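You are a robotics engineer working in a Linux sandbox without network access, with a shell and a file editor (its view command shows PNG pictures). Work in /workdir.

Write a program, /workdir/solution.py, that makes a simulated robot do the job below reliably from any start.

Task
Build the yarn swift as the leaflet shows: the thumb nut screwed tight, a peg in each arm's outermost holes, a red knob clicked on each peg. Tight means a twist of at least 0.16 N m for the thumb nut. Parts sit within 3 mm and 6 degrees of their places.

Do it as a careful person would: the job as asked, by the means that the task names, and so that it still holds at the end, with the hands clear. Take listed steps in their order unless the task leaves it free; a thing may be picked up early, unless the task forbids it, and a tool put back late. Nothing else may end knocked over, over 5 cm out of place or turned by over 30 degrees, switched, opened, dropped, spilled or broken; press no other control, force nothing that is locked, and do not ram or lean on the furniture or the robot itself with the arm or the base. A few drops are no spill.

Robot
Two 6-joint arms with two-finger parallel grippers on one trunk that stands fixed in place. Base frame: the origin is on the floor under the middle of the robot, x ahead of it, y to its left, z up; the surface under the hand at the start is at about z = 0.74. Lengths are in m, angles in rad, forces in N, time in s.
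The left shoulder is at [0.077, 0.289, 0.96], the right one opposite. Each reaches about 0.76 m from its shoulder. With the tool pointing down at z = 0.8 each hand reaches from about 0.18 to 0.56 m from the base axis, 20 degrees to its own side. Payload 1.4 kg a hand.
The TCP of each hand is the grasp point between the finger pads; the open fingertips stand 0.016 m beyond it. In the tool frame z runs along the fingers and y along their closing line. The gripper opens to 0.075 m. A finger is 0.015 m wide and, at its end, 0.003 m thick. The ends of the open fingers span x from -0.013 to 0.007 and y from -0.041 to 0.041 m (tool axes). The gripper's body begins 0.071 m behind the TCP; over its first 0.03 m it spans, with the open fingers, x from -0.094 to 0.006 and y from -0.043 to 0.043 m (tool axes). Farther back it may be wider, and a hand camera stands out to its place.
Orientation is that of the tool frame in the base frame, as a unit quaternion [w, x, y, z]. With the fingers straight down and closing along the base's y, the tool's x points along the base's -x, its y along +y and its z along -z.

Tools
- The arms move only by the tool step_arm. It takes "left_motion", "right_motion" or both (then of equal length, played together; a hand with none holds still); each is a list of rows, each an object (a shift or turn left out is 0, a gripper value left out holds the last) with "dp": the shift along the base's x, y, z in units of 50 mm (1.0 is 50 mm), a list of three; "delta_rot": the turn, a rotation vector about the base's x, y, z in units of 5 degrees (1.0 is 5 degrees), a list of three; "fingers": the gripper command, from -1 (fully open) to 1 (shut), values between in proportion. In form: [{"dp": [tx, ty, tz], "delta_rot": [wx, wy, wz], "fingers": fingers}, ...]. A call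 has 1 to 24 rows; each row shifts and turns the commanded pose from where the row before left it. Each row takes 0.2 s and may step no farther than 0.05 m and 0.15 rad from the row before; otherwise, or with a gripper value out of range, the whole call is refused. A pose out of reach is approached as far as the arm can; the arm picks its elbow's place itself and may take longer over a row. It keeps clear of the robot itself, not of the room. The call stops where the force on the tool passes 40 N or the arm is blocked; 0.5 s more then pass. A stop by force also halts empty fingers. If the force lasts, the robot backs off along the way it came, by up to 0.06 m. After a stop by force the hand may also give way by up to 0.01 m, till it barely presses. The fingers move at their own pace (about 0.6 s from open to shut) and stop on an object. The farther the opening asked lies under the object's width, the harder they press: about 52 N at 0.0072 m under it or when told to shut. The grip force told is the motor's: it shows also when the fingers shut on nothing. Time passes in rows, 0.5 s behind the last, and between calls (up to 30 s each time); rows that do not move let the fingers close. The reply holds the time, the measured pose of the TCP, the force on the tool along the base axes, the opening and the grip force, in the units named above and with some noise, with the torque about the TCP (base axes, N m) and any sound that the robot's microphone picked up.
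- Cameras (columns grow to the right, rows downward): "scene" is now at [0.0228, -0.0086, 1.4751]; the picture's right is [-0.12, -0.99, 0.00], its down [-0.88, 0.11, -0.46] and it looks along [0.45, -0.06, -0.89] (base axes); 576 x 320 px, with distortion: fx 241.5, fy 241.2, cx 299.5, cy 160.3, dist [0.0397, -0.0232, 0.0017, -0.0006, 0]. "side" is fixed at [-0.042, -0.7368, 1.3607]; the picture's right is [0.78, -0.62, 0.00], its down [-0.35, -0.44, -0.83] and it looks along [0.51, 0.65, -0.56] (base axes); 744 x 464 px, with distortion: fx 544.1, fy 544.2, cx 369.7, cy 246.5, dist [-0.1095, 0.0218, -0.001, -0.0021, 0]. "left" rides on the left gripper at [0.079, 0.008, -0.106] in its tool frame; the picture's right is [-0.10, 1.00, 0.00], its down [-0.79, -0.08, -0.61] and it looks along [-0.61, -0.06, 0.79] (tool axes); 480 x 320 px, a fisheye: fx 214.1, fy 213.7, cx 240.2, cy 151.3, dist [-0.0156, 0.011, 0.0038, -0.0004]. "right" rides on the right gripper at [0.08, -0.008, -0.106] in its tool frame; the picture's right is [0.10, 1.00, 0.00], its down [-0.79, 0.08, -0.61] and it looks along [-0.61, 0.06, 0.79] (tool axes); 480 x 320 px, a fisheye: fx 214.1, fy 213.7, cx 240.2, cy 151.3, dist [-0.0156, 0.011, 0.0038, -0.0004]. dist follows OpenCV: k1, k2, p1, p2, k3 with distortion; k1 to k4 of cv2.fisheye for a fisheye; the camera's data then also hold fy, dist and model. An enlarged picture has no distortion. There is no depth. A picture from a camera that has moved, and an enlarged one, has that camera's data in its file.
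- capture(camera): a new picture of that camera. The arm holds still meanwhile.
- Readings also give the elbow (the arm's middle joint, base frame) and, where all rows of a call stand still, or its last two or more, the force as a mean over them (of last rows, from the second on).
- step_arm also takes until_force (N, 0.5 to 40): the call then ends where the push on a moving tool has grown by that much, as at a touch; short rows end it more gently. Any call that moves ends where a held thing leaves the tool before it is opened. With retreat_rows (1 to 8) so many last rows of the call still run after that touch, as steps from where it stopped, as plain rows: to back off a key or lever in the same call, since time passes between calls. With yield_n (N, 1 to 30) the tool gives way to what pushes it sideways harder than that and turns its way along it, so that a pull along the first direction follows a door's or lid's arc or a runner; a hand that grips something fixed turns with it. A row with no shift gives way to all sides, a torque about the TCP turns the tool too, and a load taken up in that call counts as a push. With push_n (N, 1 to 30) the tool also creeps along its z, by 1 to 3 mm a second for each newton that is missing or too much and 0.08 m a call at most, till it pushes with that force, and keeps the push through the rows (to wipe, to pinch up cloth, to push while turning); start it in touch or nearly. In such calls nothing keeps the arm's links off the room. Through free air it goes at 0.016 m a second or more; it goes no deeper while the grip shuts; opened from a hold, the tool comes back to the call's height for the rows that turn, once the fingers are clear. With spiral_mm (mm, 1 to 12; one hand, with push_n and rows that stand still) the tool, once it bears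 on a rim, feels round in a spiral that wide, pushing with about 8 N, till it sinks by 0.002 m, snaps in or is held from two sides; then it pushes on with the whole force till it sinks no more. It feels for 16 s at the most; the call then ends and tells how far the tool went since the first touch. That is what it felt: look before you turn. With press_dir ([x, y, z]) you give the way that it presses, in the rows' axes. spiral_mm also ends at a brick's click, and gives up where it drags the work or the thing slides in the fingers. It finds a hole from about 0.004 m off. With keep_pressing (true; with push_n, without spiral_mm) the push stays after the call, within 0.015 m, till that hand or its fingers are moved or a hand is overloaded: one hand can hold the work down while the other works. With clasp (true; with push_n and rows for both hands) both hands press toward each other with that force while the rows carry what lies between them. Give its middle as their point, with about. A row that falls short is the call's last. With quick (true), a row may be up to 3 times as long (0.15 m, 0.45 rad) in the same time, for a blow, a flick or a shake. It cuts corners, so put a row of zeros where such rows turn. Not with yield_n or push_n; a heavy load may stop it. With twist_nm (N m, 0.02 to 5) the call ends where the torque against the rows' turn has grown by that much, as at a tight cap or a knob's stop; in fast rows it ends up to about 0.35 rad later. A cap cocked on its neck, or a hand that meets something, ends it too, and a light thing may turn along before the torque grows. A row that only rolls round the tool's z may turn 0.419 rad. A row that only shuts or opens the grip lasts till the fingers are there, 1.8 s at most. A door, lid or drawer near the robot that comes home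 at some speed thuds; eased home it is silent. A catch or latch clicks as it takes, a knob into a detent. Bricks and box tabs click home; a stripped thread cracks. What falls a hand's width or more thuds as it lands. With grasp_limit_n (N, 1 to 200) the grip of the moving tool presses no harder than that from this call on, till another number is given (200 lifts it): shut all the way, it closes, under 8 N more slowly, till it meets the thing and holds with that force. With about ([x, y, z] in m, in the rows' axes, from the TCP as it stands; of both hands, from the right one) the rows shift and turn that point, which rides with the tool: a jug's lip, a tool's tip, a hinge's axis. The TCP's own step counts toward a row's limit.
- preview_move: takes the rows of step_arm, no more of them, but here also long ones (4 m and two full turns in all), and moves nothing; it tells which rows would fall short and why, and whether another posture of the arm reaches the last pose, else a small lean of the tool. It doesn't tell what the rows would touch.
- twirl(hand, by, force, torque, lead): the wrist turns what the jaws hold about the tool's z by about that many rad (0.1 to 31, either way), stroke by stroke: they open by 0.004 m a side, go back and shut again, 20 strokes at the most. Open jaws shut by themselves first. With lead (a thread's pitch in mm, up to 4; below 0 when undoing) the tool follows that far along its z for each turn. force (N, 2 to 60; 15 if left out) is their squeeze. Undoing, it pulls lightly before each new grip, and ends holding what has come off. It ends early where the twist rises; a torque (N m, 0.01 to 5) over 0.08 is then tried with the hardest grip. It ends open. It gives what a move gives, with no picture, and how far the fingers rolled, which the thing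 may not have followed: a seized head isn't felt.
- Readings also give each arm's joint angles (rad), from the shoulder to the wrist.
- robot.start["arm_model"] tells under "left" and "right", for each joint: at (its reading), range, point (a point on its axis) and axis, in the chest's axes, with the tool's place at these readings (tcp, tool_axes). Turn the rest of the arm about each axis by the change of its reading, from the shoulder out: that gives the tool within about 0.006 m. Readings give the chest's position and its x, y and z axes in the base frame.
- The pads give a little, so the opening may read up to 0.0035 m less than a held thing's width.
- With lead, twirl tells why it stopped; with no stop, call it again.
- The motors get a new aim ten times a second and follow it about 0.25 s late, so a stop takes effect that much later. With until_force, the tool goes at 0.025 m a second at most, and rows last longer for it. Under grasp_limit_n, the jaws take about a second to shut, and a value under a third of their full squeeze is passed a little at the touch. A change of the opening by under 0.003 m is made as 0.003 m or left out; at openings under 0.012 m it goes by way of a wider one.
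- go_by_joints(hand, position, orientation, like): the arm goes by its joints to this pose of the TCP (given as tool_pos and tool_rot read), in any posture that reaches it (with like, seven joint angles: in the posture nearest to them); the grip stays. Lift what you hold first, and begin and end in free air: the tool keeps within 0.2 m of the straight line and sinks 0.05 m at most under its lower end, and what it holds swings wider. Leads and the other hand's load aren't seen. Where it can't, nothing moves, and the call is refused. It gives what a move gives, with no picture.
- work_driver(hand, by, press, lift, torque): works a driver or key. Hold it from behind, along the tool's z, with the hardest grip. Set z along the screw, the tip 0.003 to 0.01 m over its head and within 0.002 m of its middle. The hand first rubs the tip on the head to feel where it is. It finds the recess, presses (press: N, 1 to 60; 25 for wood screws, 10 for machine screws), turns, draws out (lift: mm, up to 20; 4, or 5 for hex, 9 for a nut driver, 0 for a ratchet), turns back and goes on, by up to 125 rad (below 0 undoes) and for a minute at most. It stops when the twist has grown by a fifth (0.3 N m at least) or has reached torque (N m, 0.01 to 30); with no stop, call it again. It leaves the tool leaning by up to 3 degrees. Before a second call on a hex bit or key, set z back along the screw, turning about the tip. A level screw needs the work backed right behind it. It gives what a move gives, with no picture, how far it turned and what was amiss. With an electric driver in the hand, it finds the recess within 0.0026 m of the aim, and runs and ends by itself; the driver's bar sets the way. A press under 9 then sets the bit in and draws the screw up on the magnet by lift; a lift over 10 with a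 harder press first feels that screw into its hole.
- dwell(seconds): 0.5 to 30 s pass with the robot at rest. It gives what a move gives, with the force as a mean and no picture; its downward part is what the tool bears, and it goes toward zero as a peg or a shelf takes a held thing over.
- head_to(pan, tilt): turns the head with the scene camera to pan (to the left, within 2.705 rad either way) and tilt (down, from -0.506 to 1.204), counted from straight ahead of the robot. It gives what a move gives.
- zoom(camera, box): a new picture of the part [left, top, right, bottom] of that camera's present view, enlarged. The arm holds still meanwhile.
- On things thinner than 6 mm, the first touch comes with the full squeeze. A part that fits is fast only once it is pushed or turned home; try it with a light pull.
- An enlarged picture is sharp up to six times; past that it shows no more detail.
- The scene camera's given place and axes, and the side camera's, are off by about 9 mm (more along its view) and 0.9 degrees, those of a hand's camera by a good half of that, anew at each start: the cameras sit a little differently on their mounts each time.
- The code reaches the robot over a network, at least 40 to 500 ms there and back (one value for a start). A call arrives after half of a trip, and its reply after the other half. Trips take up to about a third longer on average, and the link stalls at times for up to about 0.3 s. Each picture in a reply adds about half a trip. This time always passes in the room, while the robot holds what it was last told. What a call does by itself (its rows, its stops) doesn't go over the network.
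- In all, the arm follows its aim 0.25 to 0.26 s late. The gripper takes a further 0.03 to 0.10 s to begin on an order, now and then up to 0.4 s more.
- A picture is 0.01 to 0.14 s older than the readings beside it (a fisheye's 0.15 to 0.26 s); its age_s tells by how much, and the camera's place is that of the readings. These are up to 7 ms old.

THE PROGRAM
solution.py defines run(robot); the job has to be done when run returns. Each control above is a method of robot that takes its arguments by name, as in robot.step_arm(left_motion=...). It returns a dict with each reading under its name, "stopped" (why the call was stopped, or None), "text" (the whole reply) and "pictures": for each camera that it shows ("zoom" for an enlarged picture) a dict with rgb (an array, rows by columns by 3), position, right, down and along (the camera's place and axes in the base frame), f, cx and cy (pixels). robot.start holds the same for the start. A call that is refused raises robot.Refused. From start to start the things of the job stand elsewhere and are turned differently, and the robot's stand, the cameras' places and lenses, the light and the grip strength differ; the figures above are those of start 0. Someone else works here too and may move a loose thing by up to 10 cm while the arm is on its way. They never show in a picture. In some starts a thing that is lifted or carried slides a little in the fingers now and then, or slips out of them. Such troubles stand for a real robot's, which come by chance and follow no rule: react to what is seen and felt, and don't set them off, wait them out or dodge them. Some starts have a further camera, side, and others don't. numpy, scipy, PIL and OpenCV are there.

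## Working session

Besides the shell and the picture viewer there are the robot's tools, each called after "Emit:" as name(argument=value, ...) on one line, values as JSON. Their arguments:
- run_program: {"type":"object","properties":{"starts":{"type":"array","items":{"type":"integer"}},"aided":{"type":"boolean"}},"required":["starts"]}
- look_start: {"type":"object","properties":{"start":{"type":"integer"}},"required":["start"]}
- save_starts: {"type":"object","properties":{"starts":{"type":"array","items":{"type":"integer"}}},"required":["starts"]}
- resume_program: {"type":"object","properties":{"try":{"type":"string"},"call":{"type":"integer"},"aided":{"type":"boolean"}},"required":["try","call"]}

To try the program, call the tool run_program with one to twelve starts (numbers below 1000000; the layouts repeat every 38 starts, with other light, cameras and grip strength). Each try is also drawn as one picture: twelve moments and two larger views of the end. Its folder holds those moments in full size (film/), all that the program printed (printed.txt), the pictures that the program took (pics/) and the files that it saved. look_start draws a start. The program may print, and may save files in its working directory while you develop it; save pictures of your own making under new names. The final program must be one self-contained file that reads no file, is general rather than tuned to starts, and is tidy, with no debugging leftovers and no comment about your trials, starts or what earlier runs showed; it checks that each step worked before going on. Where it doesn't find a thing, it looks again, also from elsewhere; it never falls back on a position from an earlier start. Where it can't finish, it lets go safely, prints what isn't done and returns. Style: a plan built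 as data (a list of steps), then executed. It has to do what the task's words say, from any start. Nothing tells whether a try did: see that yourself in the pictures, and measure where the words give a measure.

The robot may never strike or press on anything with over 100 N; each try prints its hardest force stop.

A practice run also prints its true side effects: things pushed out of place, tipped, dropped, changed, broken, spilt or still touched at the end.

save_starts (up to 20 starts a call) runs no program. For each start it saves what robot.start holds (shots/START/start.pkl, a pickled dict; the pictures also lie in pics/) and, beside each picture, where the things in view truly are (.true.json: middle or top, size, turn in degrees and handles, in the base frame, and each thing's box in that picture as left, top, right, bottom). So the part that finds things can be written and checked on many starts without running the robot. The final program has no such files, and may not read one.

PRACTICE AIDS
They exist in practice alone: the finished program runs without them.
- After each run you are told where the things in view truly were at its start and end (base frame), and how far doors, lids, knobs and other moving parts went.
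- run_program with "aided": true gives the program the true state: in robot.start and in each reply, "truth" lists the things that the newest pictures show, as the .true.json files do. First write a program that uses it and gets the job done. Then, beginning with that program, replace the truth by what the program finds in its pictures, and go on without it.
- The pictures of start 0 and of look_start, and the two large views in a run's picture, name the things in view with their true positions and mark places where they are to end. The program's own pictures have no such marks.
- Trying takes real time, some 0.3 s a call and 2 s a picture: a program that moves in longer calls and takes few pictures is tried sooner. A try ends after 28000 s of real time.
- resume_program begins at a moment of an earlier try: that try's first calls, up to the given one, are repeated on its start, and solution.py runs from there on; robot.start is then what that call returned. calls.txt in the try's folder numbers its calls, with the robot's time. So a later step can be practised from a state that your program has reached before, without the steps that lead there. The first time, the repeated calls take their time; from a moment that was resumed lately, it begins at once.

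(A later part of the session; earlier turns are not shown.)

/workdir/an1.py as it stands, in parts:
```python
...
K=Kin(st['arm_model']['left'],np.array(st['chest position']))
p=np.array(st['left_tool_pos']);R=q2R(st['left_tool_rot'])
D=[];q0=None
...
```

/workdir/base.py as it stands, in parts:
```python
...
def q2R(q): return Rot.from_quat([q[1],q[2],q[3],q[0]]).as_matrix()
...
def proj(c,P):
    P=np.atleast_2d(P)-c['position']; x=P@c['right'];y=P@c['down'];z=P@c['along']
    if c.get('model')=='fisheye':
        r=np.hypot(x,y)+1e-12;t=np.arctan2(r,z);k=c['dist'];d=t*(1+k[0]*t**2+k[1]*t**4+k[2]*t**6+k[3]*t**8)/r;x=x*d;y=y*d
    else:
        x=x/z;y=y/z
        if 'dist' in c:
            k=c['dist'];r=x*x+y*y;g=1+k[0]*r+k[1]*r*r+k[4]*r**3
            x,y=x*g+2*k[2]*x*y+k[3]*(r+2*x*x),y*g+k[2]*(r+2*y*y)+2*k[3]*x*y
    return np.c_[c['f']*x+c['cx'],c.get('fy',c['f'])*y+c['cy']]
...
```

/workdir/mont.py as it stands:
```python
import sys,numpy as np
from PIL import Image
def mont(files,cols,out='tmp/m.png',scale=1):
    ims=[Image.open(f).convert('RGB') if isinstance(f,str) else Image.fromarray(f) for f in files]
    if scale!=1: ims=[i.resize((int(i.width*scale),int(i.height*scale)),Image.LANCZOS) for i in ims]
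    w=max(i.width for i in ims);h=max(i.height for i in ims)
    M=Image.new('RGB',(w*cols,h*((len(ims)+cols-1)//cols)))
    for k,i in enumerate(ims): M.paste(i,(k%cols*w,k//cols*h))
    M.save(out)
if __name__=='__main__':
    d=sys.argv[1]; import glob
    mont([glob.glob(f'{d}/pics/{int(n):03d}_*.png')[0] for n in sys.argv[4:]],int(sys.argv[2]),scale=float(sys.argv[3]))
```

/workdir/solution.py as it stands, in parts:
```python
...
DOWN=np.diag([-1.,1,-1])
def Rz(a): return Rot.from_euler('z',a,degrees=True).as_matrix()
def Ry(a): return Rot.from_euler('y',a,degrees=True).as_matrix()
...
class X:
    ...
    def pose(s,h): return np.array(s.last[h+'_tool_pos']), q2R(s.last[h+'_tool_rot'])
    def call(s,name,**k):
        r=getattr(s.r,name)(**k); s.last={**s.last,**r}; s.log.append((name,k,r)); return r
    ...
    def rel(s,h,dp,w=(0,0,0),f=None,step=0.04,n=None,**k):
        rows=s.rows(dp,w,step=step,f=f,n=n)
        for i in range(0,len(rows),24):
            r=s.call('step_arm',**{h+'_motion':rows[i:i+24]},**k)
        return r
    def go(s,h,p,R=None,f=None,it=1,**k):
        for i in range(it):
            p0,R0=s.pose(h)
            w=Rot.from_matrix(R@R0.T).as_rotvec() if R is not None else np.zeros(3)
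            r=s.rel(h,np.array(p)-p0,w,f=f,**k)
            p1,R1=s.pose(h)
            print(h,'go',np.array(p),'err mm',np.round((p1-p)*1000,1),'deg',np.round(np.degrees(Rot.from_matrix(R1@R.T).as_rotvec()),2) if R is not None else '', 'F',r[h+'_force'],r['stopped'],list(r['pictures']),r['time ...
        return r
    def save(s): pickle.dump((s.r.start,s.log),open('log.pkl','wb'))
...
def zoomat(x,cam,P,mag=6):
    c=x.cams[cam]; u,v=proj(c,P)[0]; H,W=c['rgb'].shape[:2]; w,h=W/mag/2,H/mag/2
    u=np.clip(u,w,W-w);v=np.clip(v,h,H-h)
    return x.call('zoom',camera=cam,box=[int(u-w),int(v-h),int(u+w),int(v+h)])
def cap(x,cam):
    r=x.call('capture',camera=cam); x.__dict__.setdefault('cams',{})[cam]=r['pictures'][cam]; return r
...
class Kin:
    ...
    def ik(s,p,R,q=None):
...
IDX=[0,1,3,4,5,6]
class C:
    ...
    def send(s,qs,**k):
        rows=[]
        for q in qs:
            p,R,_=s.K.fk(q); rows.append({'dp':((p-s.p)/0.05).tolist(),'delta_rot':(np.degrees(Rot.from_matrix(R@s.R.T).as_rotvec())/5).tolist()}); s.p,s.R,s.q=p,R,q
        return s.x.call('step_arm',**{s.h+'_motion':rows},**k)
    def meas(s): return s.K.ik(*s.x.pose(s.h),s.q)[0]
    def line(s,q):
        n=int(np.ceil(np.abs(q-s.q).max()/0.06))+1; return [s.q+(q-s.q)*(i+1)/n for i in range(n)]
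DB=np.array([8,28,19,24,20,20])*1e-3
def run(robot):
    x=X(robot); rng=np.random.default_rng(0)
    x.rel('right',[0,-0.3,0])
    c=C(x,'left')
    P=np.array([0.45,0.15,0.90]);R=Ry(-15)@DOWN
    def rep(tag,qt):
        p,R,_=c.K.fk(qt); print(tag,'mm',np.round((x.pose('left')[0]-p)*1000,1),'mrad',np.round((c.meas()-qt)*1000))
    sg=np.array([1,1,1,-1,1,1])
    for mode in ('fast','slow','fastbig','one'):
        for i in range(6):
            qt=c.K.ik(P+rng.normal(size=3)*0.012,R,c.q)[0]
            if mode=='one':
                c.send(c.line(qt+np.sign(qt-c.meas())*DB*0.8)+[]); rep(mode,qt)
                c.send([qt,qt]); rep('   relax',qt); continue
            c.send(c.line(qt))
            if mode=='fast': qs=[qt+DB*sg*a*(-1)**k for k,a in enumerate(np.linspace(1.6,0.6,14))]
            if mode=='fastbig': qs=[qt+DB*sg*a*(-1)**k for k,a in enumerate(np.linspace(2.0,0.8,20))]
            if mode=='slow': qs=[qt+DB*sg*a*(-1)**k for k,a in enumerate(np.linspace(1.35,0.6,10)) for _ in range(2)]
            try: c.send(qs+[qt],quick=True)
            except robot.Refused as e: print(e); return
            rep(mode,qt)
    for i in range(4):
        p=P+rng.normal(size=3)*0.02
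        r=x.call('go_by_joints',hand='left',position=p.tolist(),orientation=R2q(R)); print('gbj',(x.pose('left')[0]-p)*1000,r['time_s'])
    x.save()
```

```bash
cd /workdir; cat runs/007*/printed.txt
```

```text
fast mm [-3.1  1.5 -2.6] mrad [-2. -2. 13. -0. -4.  1.]
fast mm [-2.   0.7 -1.6] mrad [-1. -3. 11. -3. -2. -0.]
fast mm [-1.6  0.6 -0.6] mrad [ 2. -4.  8. -1.  6. -1.]
fast mm [-2.2  0.9 -6.9] mrad [-2. 14.  5. -0. -4. -0.]
fast mm [-2.5  1.5 -6.7] mrad [-2. 16.  2.  4. -1.  2.]
fast mm [-1.8 -0.1 -1.6] mrad [2. 1. 5. 1. 3. 4.]
slow mm [-2.1  0.2 -1.7] mrad [ 1.  4. -1.  8.  0. -0.]
slow mm [-1.4  0.6 -3.7] mrad [ 0.  6.  5. -1.  1.  0.]
slow mm [ 0.2  0.4 -0.9] mrad [-2. -1.  5. -6. -2.  1.]
slow mm [-3.2  1.7 -5.1] mrad [-1.  5. 12. -1. -0. -0.]
slow mm [-1.4 -0.8 -2.7] mrad [ 4.  2.  7. -5.  3.  2.]
slow mm [-3.2  0.3 -4.8] mrad [ 2.  5. 11. -1.  2.  3.]
fastbig mm [-2.1  1.6 -7.7] mrad [-1. 19.  0.  5.  0. -4.]
fastbig mm [-4.1  0.8 -8.8] mrad [ 3.  8. 21. -7.  2. -0.]
fastbig mm [-2.9 -0.2 -7.4] mrad [ 3. 16.  3.  4.  1.  2.]
fastbig mm [-2.6  0.3 -7.2] mrad [ 2.  9. 15. -7.  2.  4.]
fastbig mm [-3.2  0.  -4.6] mrad [ 2.  4. 11. -1.  0.  1.]
fastbig mm [-3.3  0.  -5.4] mrad [ 3.  7. 10. -0.  1.  5.]
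one mm [-0.8 -1.9 -4.2] mrad [ 5. 14. -5.  3.  1.  2.]
   relax mm [-0.4 -1.6 -3.8] mrad [ 5. 11. -2. -1.  2.  1.]
one mm [-5.   0.3 -4.1] mrad [ 5. -6. 25. -8.  4.  7.]
   relax mm [-4.4  0.8 -3. ] mrad [ 2. -6. 20. -4.  1.  6.]
one mm [-1.4 -0.9 -3.1] mrad [ 3.  3.  7. -4.  1.  5.]
   relax mm [-2.8  0.2 -3.4] mrad [ 1.  4.  6.  4. -1.  6.]
one mm [-2.5  0.6 -5.9] mrad [ 0. 14.  2.  5. -1.  1.]
   relax mm [-0.3 -0.8 -4.3] mrad [ 1.  8.  5. -8. -1.  2.]
one mm [-3.   0.8 -1.8] mrad [ 1. -6. 15. -4.  2. -1.]
   relax mm [-4.4  0.7 -1. ] mrad [ 2. -7. 15.  2.  1. -3.]
one mm [ 0.8 -1.6 -2.3] mrad [  2.  17. -16.  10.  -2.   3.]
   relax mm [ 0.6 -1.1 -4. ] mrad [ 1. 15. -6.  1. -1.  6.]
gbj [ 4.0208 -5.8419  6.8598] 129.4
gbj [-5.2914  3.2306 -8.101 ] 130.8
gbj [1.5189 2.8521 6.5296] 131.9
gbj [-0.7361 -0.9487 10.9229] 132.9
```

```bash
cd /workdir; python3 - <<'EOF'
s=open('solution.py').read()
s=s[:s.index('def run(robot)')]
open('pre.py','w').write(s)
s+='''
def run(robot):
    x=X(robot); rng=np.random.default_rng(0)
    x.rel('right',[0,-0.3,0])
    c=C(x,'left')
    P=np.array([0.45,0.15,0.92]);R=Ry(-15)@DOWN
    qt=c.K.ik(P,R,c.q)[0]; c.send(c.line(qt))
    sg=np.array([0.4,1,-1,1,1,1])
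    D=[]
    def rec(tag,a): D.append((tag,a,c.q-qt,np.array(x.last['left_joint angles'])[IDX]-qt,c.meas()-qt))
    for a in list(range(0,60,4))+list(range(60,-60,-4))+list(range(-60,1,4)):
        c.send([qt+sg*a*1e-3]); rec('ramp',a)
    for s in (1,-1):
      for a in range(12,64,4):
        q0=c.meas(); c.send([q0,q0+s*sg*a*1e-3,q0,q0],quick=True); rec('pulse',s*a)
    pickle.dump(D,open('D.pkl','wb'))
'''
open('solution.py','w').write(s)
EOF
```

```text
(no output)
```

Emit:
run_program(starts=[7], aided=true)

```text
start 7: the program ran to its end; ended at 109 s after 89 calls; force stops 0; side effects: none; picture: runs/008_start7/film.png
truly, at the start (base frame, m): cross foot middle [0.405, 0.245, 0.758], turned -88.0 degrees; swift spacer middle [0.32, 0.331, 0.766], turned -127.0 degrees; thrust washer middle [0.325, 0.16, 0.76], turned -90.0 degrees; swift arm middle [0.475, 0.185, 0.758], turned -90.0 degrees; swift arm middle [0.475, -0.245, 0.758], turned -90.0 degrees; swift peg middle [0.39, -0.262, 0.796], turned -90.0 degrees; swift peg middle [0.39, -0.307, 0.796], turned -90.0 degrees; swift peg middle [0.39, -0.352, 0.796], turned -90.0 degrees; swift peg middle [0.39, -0.397, 0.796], turned -90.0 degrees; thumb nut middle [0.239, 0.242, 0.758], turned -170.0 degrees; peg knob middle [0.525, -0.303, 0.75], turned 87.0 degrees; peg knob middle [0.413, -0.218, 0.759], turned 14.0 degrees; peg knob middle [0.229, -0.248, 0.759], turned 38.0 degrees; peg knob middle [0.253, -0.177, 0.759], turned -149.0 degrees; swift foot middle [0.335, -0.03, 0.794], turned -45.0 degrees; swift project board middle [0.345, -0.03, 0.753], turned -90.0 degrees
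truly, at the end (base frame, m): cross foot middle [0.405, 0.245, 0.758], turned -88.0 degrees; swift spacer middle [0.32, 0.331, 0.766], turned -127.0 degrees; thrust washer middle [0.325, 0.16, 0.76], turned -90.0 degrees; swift arm middle [0.475, 0.185, 0.758], turned -90.0 degrees; swift arm middle [0.475, -0.245, 0.758], turned -90.0 degrees; swift peg middle [0.39, -0.262, 0.796], turned -90.0 degrees; swift peg middle [0.39, -0.307, 0.796], turned -90.0 degrees; swift peg middle [0.39, -0.352, 0.796], turned -90.0 degrees; swift peg middle [0.39, -0.397, 0.796], turned -90.0 degrees; thumb nut middle [0.239, 0.242, 0.758], turned -170.0 degrees; peg knob middle [0.525, -0.303, 0.75], turned 87.0 degrees; peg knob middle [0.413, -0.218, 0.759], turned 14.0 degrees; peg knob middle [0.229, -0.248, 0.759], turned 38.0 degrees; peg knob middle [0.253, -0.177, 0.759], turned -149.0 degrees; swift foot middle [0.335, -0.03, 0.794], turned -45.0 degrees; swift project board middle [0.345, -0.03, 0.753], turned -90.0 degrees
```

```bash
cd /workdir; python3 - <<'EOF'
import pickle,glob,numpy as np
D=pickle.load(open(glob.glob('runs/008*/D.pkl')[0],'rb'))
for tag in('ramp','pulse'):
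    E=[d for d in D if d[0]==tag]
    print(tag,'cmd',' '.join('%3d'%d[1] for d in E))
    for j in range(6):
        v=np.array([d[3][j] for d in E])*1000
        if tag=='pulse': v=np.diff(np.r_[D[len(D)-len(E)-1][3][j]*1000,v])
        print('     J%d '%(j+1),' '.join('%3d'%round(a) for a in v))
EOF
```

```text
ramp cmd   0   4   8  12  16  20  24  28  32  36  40  44  48  52  56  60  56  52  48  44  40  36  32  28  24  20  16  12   8   4   0  -4  -8 -12 -16 -20 -24 -28 -32 -36 -40 -44 -48 -52 -56 -60 -56 -52 -48 -44 -40 -36 -32 -28 -24 -20 -16 -12  -8  -4   0
     J1   -4  -4   1   1   3   5   5   5   7  10  12  13  15  17  19  19  19  19  19  19  17  19  17  15  13  13  13  12  12  10  10   7   5   3   3   0  -2  -4  -6  -6  -9  -9 -14 -14 -16 -16 -16 -16 -16 -14 -14 -14 -13 -13 -11 -11 -11 -11 -11  -9  -6
     J2  -16 -16 -11 -11  -7  -5  -4   5   5   9  12  24  24  24  31  35  35  35  35  35  35  35  35  35  35  35  33  33  33  33  33  30  28  17  14   7   5   3   3  -7  -7 -16 -19 -21 -23 -28 -30 -30 -30 -30 -30 -30 -30 -30 -30 -28 -28 -28 -28 -28 -25
     J3   14  14   5   4   4   2   2  -9 -10 -10 -17 -28 -28 -28 -31 -36 -40 -40 -40 -40 -40 -40 -40 -40 -40 -40 -28 -28 -28 -21 -21 -10 -10   0   2   9   9  12  12  23  23  33  37  40  40  40  46  46  46  46  46  46  46  44  42  37  35  30  30  28  23
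     J4   16  14  14  14  14  14  14  19  19  19  23  32  32  32  42  47  49  51  49  49  49  49  47  44  37  35  28  28  25  18  18   9   7   2  -5  -9 -10 -14 -14 -24 -24 -33 -40 -42 -42 -44 -49 -49 -49 -47 -45 -45 -47 -37 -37 -30 -26 -23 -23 -17 -14
     J5  -16 -15  -8  -6  -1   5   6  10  10  20  22  29  32  32  39  43  43  43  43  41  41  41  39  39  36  34  31  29  27  17  17   8   6   3   1  -4  -8 -16 -18 -20 -27 -27 -34 -34 -44 -46 -46 -44 -44 -44 -43 -43 -43 -41 -41 -37 -34 -27 -27 -22 -18
     J6  -14  -7  -3  -3   7   9   9  16  18  21  28  30  38  40  40  49  49  49  49  49  47  47  47  42  37  35  28  28  21  19  19   9   5   5  -3  -7  -7 -16 -17 -26 -26 -33 -35 -35 -44 -45 -45 -45 -45 -45 -45 -44 -44 -42 -40 -35 -33 -26 -26 -17 -16
pulse cmd  12  16  20  24  28  32  36  40  44  48  52  56  60 -12 -16 -20 -24 -28 -32 -36 -40 -44 -48 -52 -56 -60
     J1    0   0   0   0   0   0   4   0   2   0   0   1   4   2   0   0  -2   2   0   1   0   0   0  -1  -4  -2
     J2   -1   0   0   0   0   0   1   2   2   7  10  13  17   0   0   0   0   0   0   0   0   0   0   0  -5  -7
     J3    0   0   0   0   0   0  -5  -4  -7 -16 -13 -16 -19   0   0   0   0  12   0   5   9  10  11  19  28  23
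     J4    2   0   2   0   0   3   9   7   9  10  16   8  16   0   0   0  -2  -8  -6  -6  -6 -12  -9 -12 -17 -16
     J5   -2   0   0   0   0   4   5   7   9   7  10  10  14   2   0   0  -2   0   0  -3  -9  -3  -9  -9 -12 -14
     J6    0   0   0   2   4   3   9   9   8   9  10   9  14   0   0   0  -2  -3  -2  -7  -7  -9  -8 -12 -16 -12
```

```bash
cd /workdir; python3 - <<'EOF'
from kin import *
import glob
Q=[];P=[]
for f in glob.glob('runs/00[47]*/log.pkl'):
    st,l=pickle.load(open(f,'rb'))
    for n,k,r in l:
        if 'left_tool_pos' in r: Q.append(r['left_joint angles']);P.append(r['left_tool_pos'])
Q=np.array(Q)[:,[0,1,3,4,5,6]]
per=np.arange(0.0015,0.06,0.000005)
for j in range(6):
    u=np.unique(Q[:,j])
    a=np.abs(np.exp(2j*np.pi*u[None]/per[:,None]).mean(1))
    idx=[i for i in range(1,len(a)-1) if a[i]>a[i-1] and a[i]>a[i+1]]
    idx=sorted(idx,key=lambda i:-a[i])[:4]
    print(j,len(u),[(round(per[i]*1000,3),round(a[i],2)) for i in idx])
EOF
```

```text
0 68 [(np.float64(2.345), np.float64(0.58)), (np.float64(1.745), np.float64(0.57)), (np.float64(1.765), np.float64(0.33)), (np.float64(2.305), np.float64(0.32))]
1 72 [(np.float64(1.745), np.float64(0.51)), (np.float64(2.345), np.float64(0.5)), (np.float64(2.275), np.float64(0.22)), (np.float64(3.615), np.float64(0.21))]
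2 93 [(np.float64(1.745), np.float64(0.56)), (np.float64(2.345), np.float64(0.54)), (np.float64(43.49), np.float64(0.21)), (np.float64(10.815), np.float64(0.18))]
3 100 [(np.float64(2.34), np.float64(0.51)), (np.float64(1.745), np.float64(0.5)), (np.float64(1.76), np.float64(0.24)), (np.float64(2.315), np.float64(0.23))]
4 59 [(np.float64(2.34), np.float64(0.56)), (np.float64(1.75), np.float64(0.54)), (np.float64(2.285), np.float64(0.28)), (np.float64(1.775), np.float64(0.28))]
5 75 [(np.float64(1.745), np.float64(0.49)), (np.float64(2.34), np.float64(0.48)), (np.float64(6.865), np.float64(0.26)), (np.float64(2.275), np.float64(0.24))]
```

```bash
cd /workdir
cat pre.py > solution.py; cat >> solution.py <<'EOF'
def show(x,names):
    r=cap(x,'scene')
    for t in r['truth']:
        if t['name'] in names: print('   ',t['name'],t['centre'],t.get('yaw'),t.get('tilt'))
def run(robot):
    x=X(robot)
    x.go('right',[0.25,-0.45,1.0],DOWN)
    x.go('left',[0.25,0.10,0.9],DOWN,f=1)
    x.go('left',[0.28,0.075,0.775],DOWN,it=2)
    r=x.rel('left',[-0.0,-0.07,0],until_force=15); print(r['stopped'],r['left_tool_pos'],r['left_force'])
    x.rel('left',[0,0.02,0]); x.rel('left',[0,0.0,0.12]); x.go('left',[0.25,0.35,0.95],DOWN)
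    show(x,['swift foot','swift project board'])
    x.save()
EOF
```

```text
(no output)
```

Emit:
run_program(starts=[7], aided=true)

```text
start 7: the program ran to its end; ended at 16 s after 9 calls; force stops 0; side effects: none; picture: runs/009_start7/film.png
truly, at the start (base frame, m): cross foot middle [0.405, 0.245, 0.758], turned -88.0 degrees; swift spacer middle [0.32, 0.331, 0.766], turned -127.0 degrees; thrust washer middle [0.325, 0.16, 0.76], turned -90.0 degrees; swift arm middle [0.475, 0.185, 0.758], turned -90.0 degrees; swift arm middle [0.475, -0.245, 0.758], turned -90.0 degrees; swift peg middle [0.39, -0.262, 0.796], turned -90.0 degrees; swift peg middle [0.39, -0.307, 0.796], turned -90.0 degrees; swift peg middle [0.39, -0.352, 0.796], turned -90.0 degrees; swift peg middle [0.39, -0.397, 0.796], turned -90.0 degrees; thumb nut middle [0.239, 0.242, 0.758], turned -170.0 degrees; peg knob middle [0.525, -0.303, 0.75], turned 87.0 degrees; peg knob middle [0.413, -0.218, 0.759], turned 14.0 degrees; peg knob middle [0.229, -0.248, 0.759], turned 38.0 degrees; peg knob middle [0.253, -0.177, 0.759], turned -149.0 degrees; swift foot middle [0.335, -0.03, 0.794], turned -45.0 degrees; swift project board middle [0.345, -0.03, 0.753], turned -90.0 degrees
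truly, at the end (base frame, m): cross foot middle [0.405, 0.245, 0.758], turned -88.0 degrees; swift spacer middle [0.32, 0.331, 0.766], turned -127.0 degrees; thrust washer middle [0.325, 0.16, 0.76], turned -90.0 degrees; swift arm middle [0.475, 0.185, 0.758], turned -90.0 degrees; swift arm middle [0.475, -0.245, 0.758], turned -90.0 degrees; swift peg middle [0.39, -0.262, 0.796], turned -90.0 degrees; swift peg middle [0.39, -0.307, 0.796], turned -90.0 degrees; swift peg middle [0.39, -0.352, 0.796], turned -90.0 degrees; swift peg middle [0.39, -0.397, 0.796], turned -90.0 degrees; thumb nut middle [0.239, 0.242, 0.758], turned -170.0 degrees; peg knob middle [0.525, -0.303, 0.75], turned 87.0 degrees; peg knob middle [0.413, -0.218, 0.759], turned 14.0 degrees; peg knob middle [0.229, -0.248, 0.759], turned 38.0 degrees; peg knob middle [0.253, -0.177, 0.759], turned -149.0 degrees; red jumper middle [0.383, -0.699, 0.767], its own corners (two of the hem, then the upper outer ends) [[0.392, -0.606, 0.745], [0.436, -0.811, 0.742], [0.373, -0.72, 0.741], [0.361, -0.707, 0.741]], the middle of its top edge [0.455, -0.723, 0.742], 15% lying open
right go [ 0.25 -0.45  1.  ] err mm [-2.6  3.  -0.3] deg [-0.69 -0.11 -2.06] F [-3.0, 1.9, -2.8] None [] 2.5
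left go [0.25 0.1  0.9 ] err mm [-2.6  2.3  1.7] deg [ 0.8   1.37 -2.06] F [3.3, -2.6, 0.7] None [] 4.1
left go [0.28  0.075 0.775] err mm [-2.6 -2.2  6.1] deg [-0.57 -0.34  0.8 ] F [-0.1, -1.6, 1.3] None [] 5.6
left go [0.28  0.075 0.775] err mm [ 1.9 -3.1 -1. ] deg [-1.03 -0.92  1.15] F [-2.1, 0.7, 1.4] None [] 6.7
None [0.2855, 0.0072, 0.773] [-3.8, 5.0, 2.5]
left go [0.25 0.35 0.95] err mm [-4.2  2.7  0.6] deg [0.69 1.15 2.06] F [-0.8, 0.8, -2.3] None [] 15.3
```

```bash
cd /workdir; ls runs/009_start7/film; python3 -c "
from mont import *
import glob
f=sorted(glob.glob('runs/009_start7/film/*.png'))
print(Image.open(f[0]).size)
mont(f[4:10],3)"
```

```text
00_0s.png
01_0s.png
02_6s.png
03_6s.png
04_6s.png
05_11s.png
06_11s.png
07_16s.png
08_16s.png
09_16s.png
10_16s.png
11_16s.png
(640, 400)
```

View /workdir/tmp/m.png

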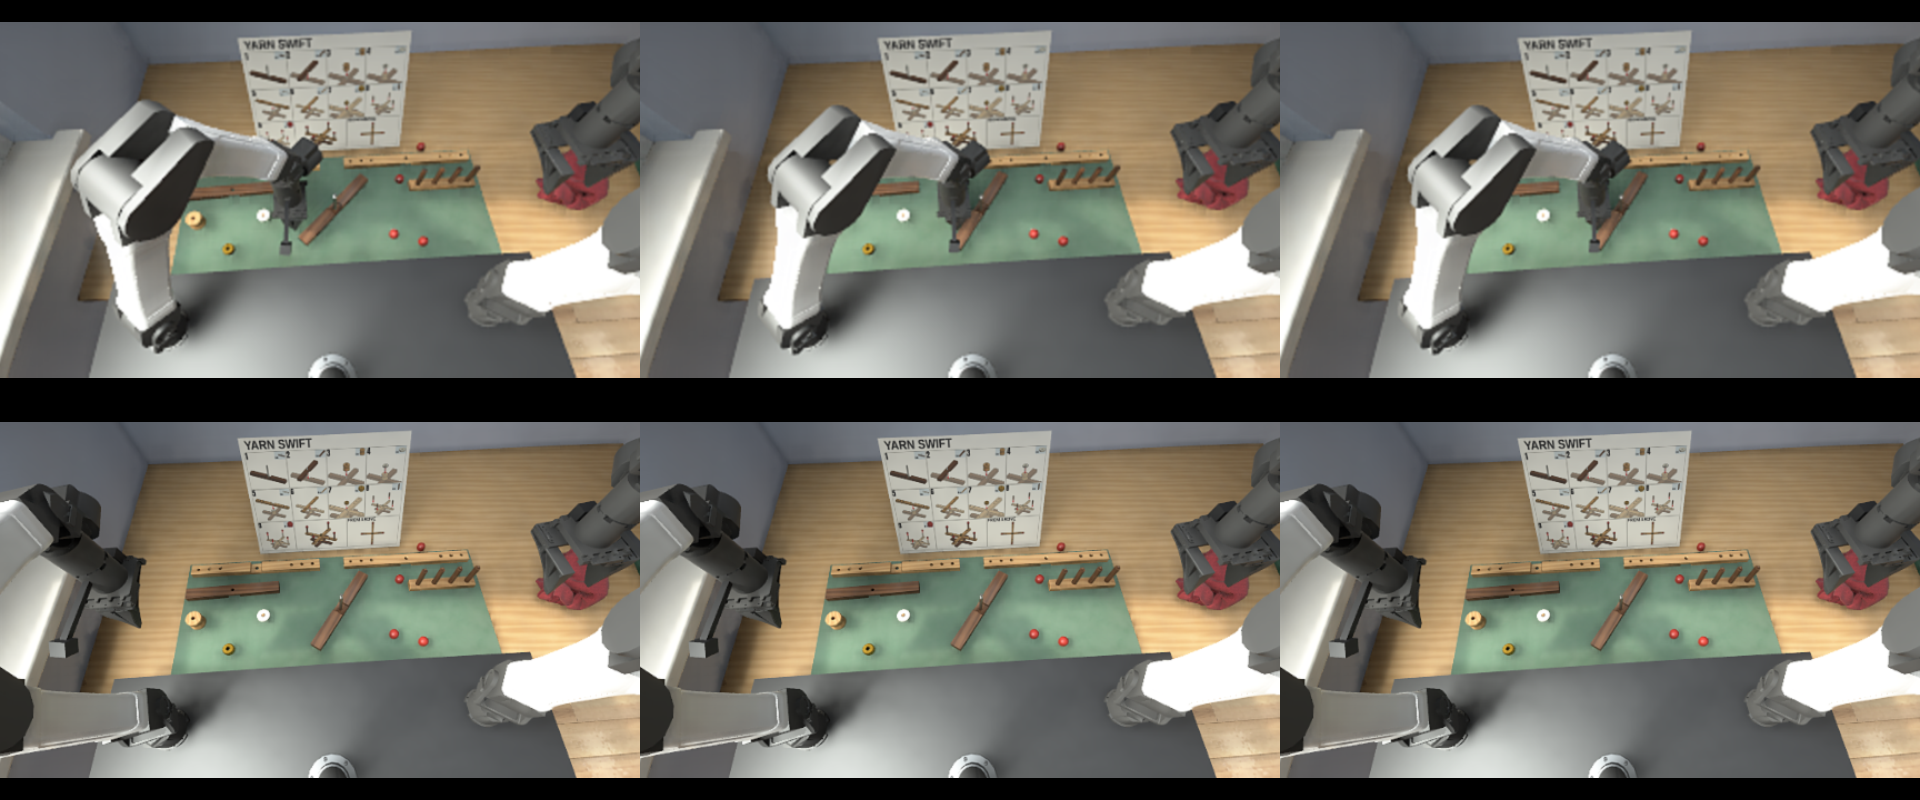

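```bash
cd /workdir
cat pre.py > solution.py; cat >> solution.py <<'EOF'
def run(robot):
    x=X(robot)
    x.go('right',[0.25,-0.45,1.0],DOWN)
    x.go('left',[0.25,0.22,0.9],DOWN)
    x.go('left',[0.245,0.16,0.81],Rz(-60)@DOWN,it=2)
    for f in (-1,-0.4,0.2,1):
        x.rel('left',[0,0,0],f=f,n=4)
        cap(x,'left'); x.call('zoom',camera='left',box=[160,90,320,250])
    x.rel('left',[0,0,0.1],f=-1)
    x.go('left',[0.30,0.0,0.92],Rz(-30)@DOWN,it=2)
    cap(x,'side'); zoomat(x,'side',x.pose('left')[0]+[0,0,0.05],3)
    x.go('left',[0.30,0.0,0.92],Rz(50)@DOWN,it=2)
    cap(x,'side'); zoomat(x,'side',x.pose('left')[0]+[0,0,0.05],3)
    x.save()
EOF
```

```text
(no output)
```

Emit:
run_program(starts=[7], aided=true)

```text
start 7: the program ran to its end; ended at 28 s after 25 calls; force stops 0; side effects: none; picture: runs/010_start7/film.png
truly, at the start (base frame, m): cross foot middle [0.405, 0.245, 0.758], turned -88.0 degrees; swift spacer middle [0.32, 0.331, 0.766], turned -127.0 degrees; thrust washer middle [0.325, 0.16, 0.76], turned -90.0 degrees; swift arm middle [0.475, 0.185, 0.758], turned -90.0 degrees; swift arm middle [0.475, -0.245, 0.758], turned -90.0 degrees; swift peg middle [0.39, -0.262, 0.796], turned -90.0 degrees; swift peg middle [0.39, -0.307, 0.796], turned -90.0 degrees; swift peg middle [0.39, -0.352, 0.796], turned -90.0 degrees; swift peg middle [0.39, -0.397, 0.796], turned -90.0 degrees; thumb nut middle [0.239, 0.242, 0.758], turned -170.0 degrees; peg knob middle [0.525, -0.303, 0.75], turned 87.0 degrees; peg knob middle [0.413, -0.218, 0.759], turned 14.0 degrees; peg knob middle [0.229, -0.248, 0.759], turned 38.0 degrees; peg knob middle [0.253, -0.177, 0.759], turned -149.0 degrees; swift foot middle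 [0.335, -0.03, 0.794], turned -45.0 degrees; swift project board middle [0.345, -0.03, 0.753], turned -90.0 degrees
truly, at the end (base frame, m): cross foot middle [0.405, 0.245, 0.758], turned -88.0 degrees; swift spacer middle [0.32, 0.331, 0.766], turned -127.0 degrees; thrust washer middle [0.325, 0.16, 0.76], turned -90.0 degrees; swift arm middle [0.475, 0.185, 0.758], turned -90.0 degrees; swift arm middle [0.475, -0.245, 0.758], turned -90.0 degrees; swift peg middle [0.39, -0.262, 0.796], turned -90.0 degrees; swift peg middle [0.39, -0.307, 0.796], turned -90.0 degrees; swift peg middle [0.39, -0.352, 0.796], turned -90.0 degrees; swift peg middle [0.39, -0.397, 0.796], turned -90.0 degrees; thumb nut middle [0.239, 0.242, 0.758], turned -170.0 degrees; peg knob middle [0.525, -0.303, 0.75], turned 87.0 degrees; peg knob middle [0.413, -0.218, 0.759], turned 14.0 degrees; peg knob middle [0.229, -0.248, 0.759], turned 38.0 degrees; peg knob middle [0.253, -0.177, 0.759], turned -149.0 degrees; swift foot middle [0.335, -0.03, 0.794], turned -45.0 degrees; swift project board middle [0.345, -0.03, 0.753], turned -90.0 degrees
right go [ 0.25 -0.45  1.  ] err mm [-2.6  3.  -0.3] deg [-0.69 -0.11 -2.06] F [-3.0, 1.9, -2.8] None [] 2.5
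left go [0.25 0.22 0.9 ] err mm [-5.4  3.6  2.1] deg [ 0.92  2.52 -0.69] F [3.3, 0.4, 0.2] None [] 3.9
left go [0.245 0.16  0.81 ] err mm [ 7.1 -1.6  3.5] deg [-2.22 -1.1   3.03] F [0.4, -0.8, 2.3] None [] 6.4
left go [0.245 0.16  0.81 ] err mm [ 2.8 -4.3 -2.6] deg [-1.47 -0.48 -1.18] F [-1.1, 1.3, 1.0] None [] 7.5
left go [0.3  0.   0.92] err mm [ 2.2 -0.2  8.6] deg [-1.76 -0.36 -2.88] F [-3.2, 4.5, -1.4] None [] 21.1
left go [0.3  0.   0.92] err mm [-5.2  2.6  4.1] deg [0.39 1.44 1.18] F [-2.6, 5.5, -0.9] None [] 22.1
left go [0.3  0.   0.92] err mm [ -4.4  -0.5 -12.3] deg [ 1.2   2.58 -1.84] F [3.9, -5.1, 0.3] None [] 26.2
left go [0.3  0.   0.92] err mm [-1.1 -2.7  3.7] deg [-0.6   0.48  1.44] F [2.7, -4.1, 0.9] None [] 27.2
```

```bash
cd /workdir; cat > ld.py <<'EOF'
import pickle,glob,numpy as np
def load(n):
    st,l=pickle.load(open(glob.glob(f'runs/{n:03d}*/log.pkl')[0],'rb'))
    out=[];last=dict(st)
    for name,k,r in l:
        last={**last,**r}
        for c,p in r.get('pictures',{}).items(): out.append((k.get('camera'),c,p,dict(last)))
    return st,out
EOF
python3 - <<'EOF'
from ld import *; from mont import *; import cv2
st,o=load(10)
print([(a,b,d['left_opening']) for a,b,c,d in o])
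def grid(im,s=2,step=20):
    im=cv2.resize(im,None,fx=s,fy=s,interpolation=cv2.INTER_CUBIC)
    im=(255*(im/255.)**0.7).astype(np.uint8)
    for u in range(0,im.shape[1]//s,step):
        cv2.putText(im,str(u),(u*s-8,10),0,0.33,(255,255,0))
        for v in range(0,im.shape[0]//s,step): cv2.circle(im,(u*s,v*s),1,(255,0,255),-1)
    for v in range(0,im.shape[0]//s,step): cv2.putText(im,str(v),(0,v*s+4),0,0.33,(255,255,0))
    return im
mont([grid(o[0][2]['rgb']),grid(o[4][2]['rgb']),o[9][2]['rgb'],o[11][2]['rgb']],2)
EOF
```

```text
[('left', 'left', 0.075), ('left', 'zoom', 0.075), ('left', 'left', 0.053), ('left', 'zoom', 0.053), ('left', 'left', 0.0301), ('left', 'zoom', 0.0301), ('left', 'left', 0.0), ('left', 'zoom', 0.0), ('side', 'side', 0.075), ('side', 'zoom', 0.075), ('side', 'side', 0.075), ('side', 'zoom', 0.075)]
```

View /workdir/tmp/m.png

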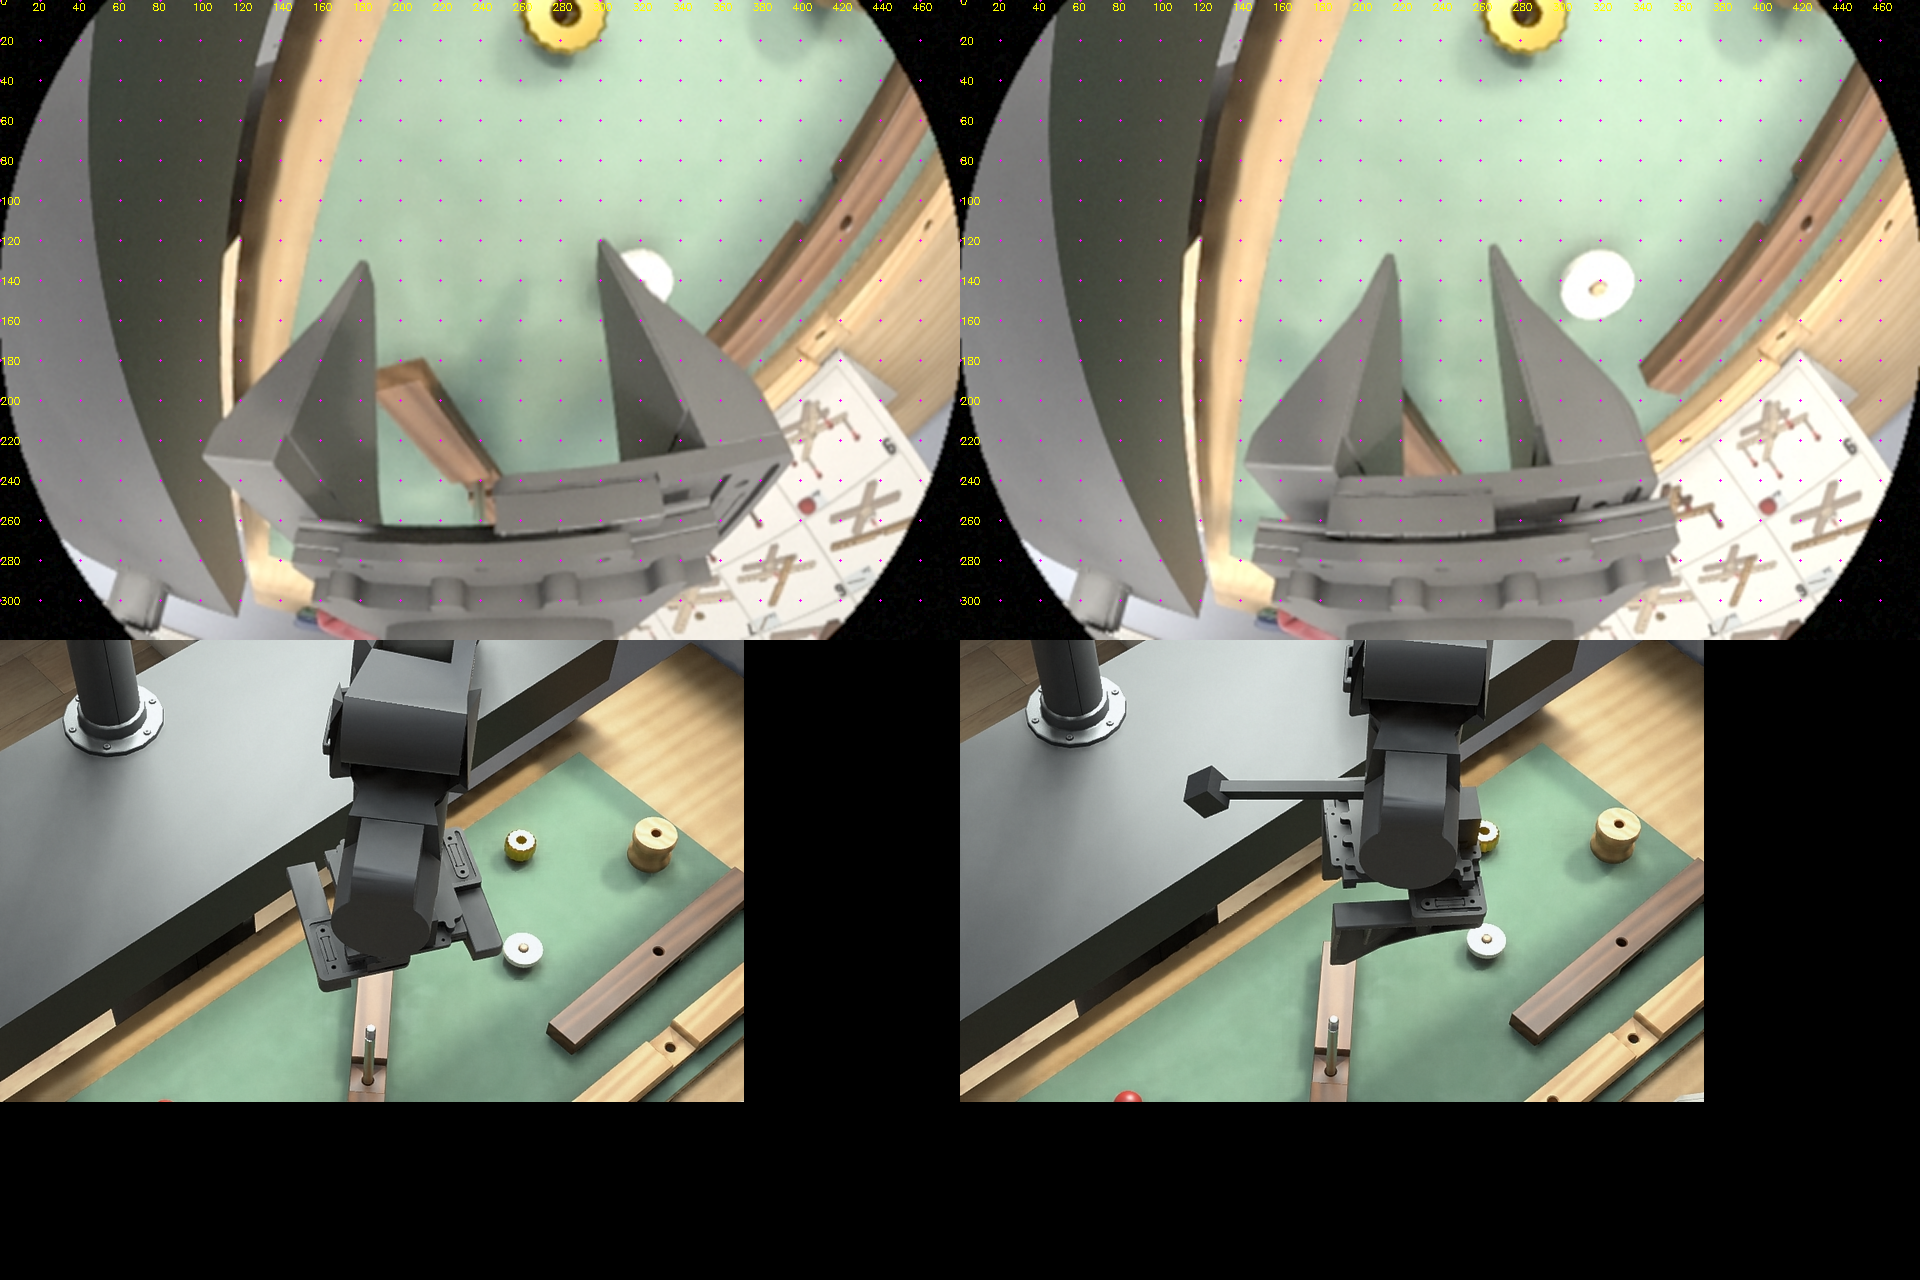

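```bash
cd /workdir; python3 - <<'EOF'
from ld import *; from base import *; from mont import *
from scipy.optimize import least_squares
st,o=load(10)
def tool(k):
    c=o[k][2];d=o[k][3];p=np.array(d['left_tool_pos']);R=q2R(d['left_tool_rot'])
    c=dict(c); c['position']=R.T@(c['position']-p)
    for a in('right','down','along'): c[a]=R.T@c[a]
    return c,d['left_opening']
c0,g0=tool(0);c1,g1=tool(4); print(c0['position'],c0['right'],c0['down'],c0['along'])
for sgn,pts in ((-1,[((181.5,130.5),(214,127)),((187,143),(218.5,138)),((101,228),(142,232)),((137,228),(188,233))]),(1,[((301,119),(267,122)),((298,130),(264.5,132)),((396,228),(347,238)),((354,222),(296,232))])):
  for a,b in pts:
    f=lambda P: np.r_[proj(c0,P+[0,sgn*g0/2,0])[0]-a,proj(c1,P+[0,sgn*g1/2,0])[0]-b]
    r=least_squares(f,[0,0,0.],x_scale=0.01); print(sgn,a,r.x*1000,r.fun)
def grid(im,step=40):
    im=(255*(im/255.)**0.7).astype(np.uint8)
    for u in range(0,im.shape[1],step):
        cv2.putText(im,str(u),(u-8,10),0,0.33,(0,0,255))
        for v in range(0,im.shape[0],step): cv2.circle(im,(u,v),1,(255,0,255),-1)
    for v in range(0,im.shape[0],step): cv2.putText(im,str(v),(0,v+4),0,0.33,(0,0,255))
    return im
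mont([grid(o[k][2]['rgb']) for k in (1,5,7)],3)
EOF
```

```text
[ 0.0795  0.0074 -0.1065] [-0.0991  0.9951 -0.    ] [-0.7873 -0.0784 -0.6116] [-0.6085 -0.0605  0.7912]
-1 (181.5, 130.5) [10.1254 -1.3016 11.4568] [-0.0079 -0.0814  0.0067  0.0791]
-1 (187, 143) [ 0.5766  0.2066 11.3252] [-0.0876 -1.0653  0.0796  1.0382]
-1 (101, 228) [ 12.8672 -23.2934 -67.3293] [-0.0001  0.0006  0.     -0.0005]
-1 (137, 228) [ 13.3627  -3.3497 -66.6151] [-0.1191  1.4666  0.0251 -1.355 ]
1 (301, 119) [ 9.8435  2.9633 13.083 ] [ 0.0275  0.3847 -0.0327 -0.379 ]
1 (298, 130) [ 2.571   0.9853 11.9663] [-0.0143 -0.181   0.0158  0.1788]
1 (396, 228) [ 10.3317  24.756  -73.6453] [-0.2345 -0.8162  0.1586  0.7647]
1 (354, 222) [ 13.1218   5.6048 -68.7976] [ 0.0987  0.4884 -0.0585 -0.469 ]
```

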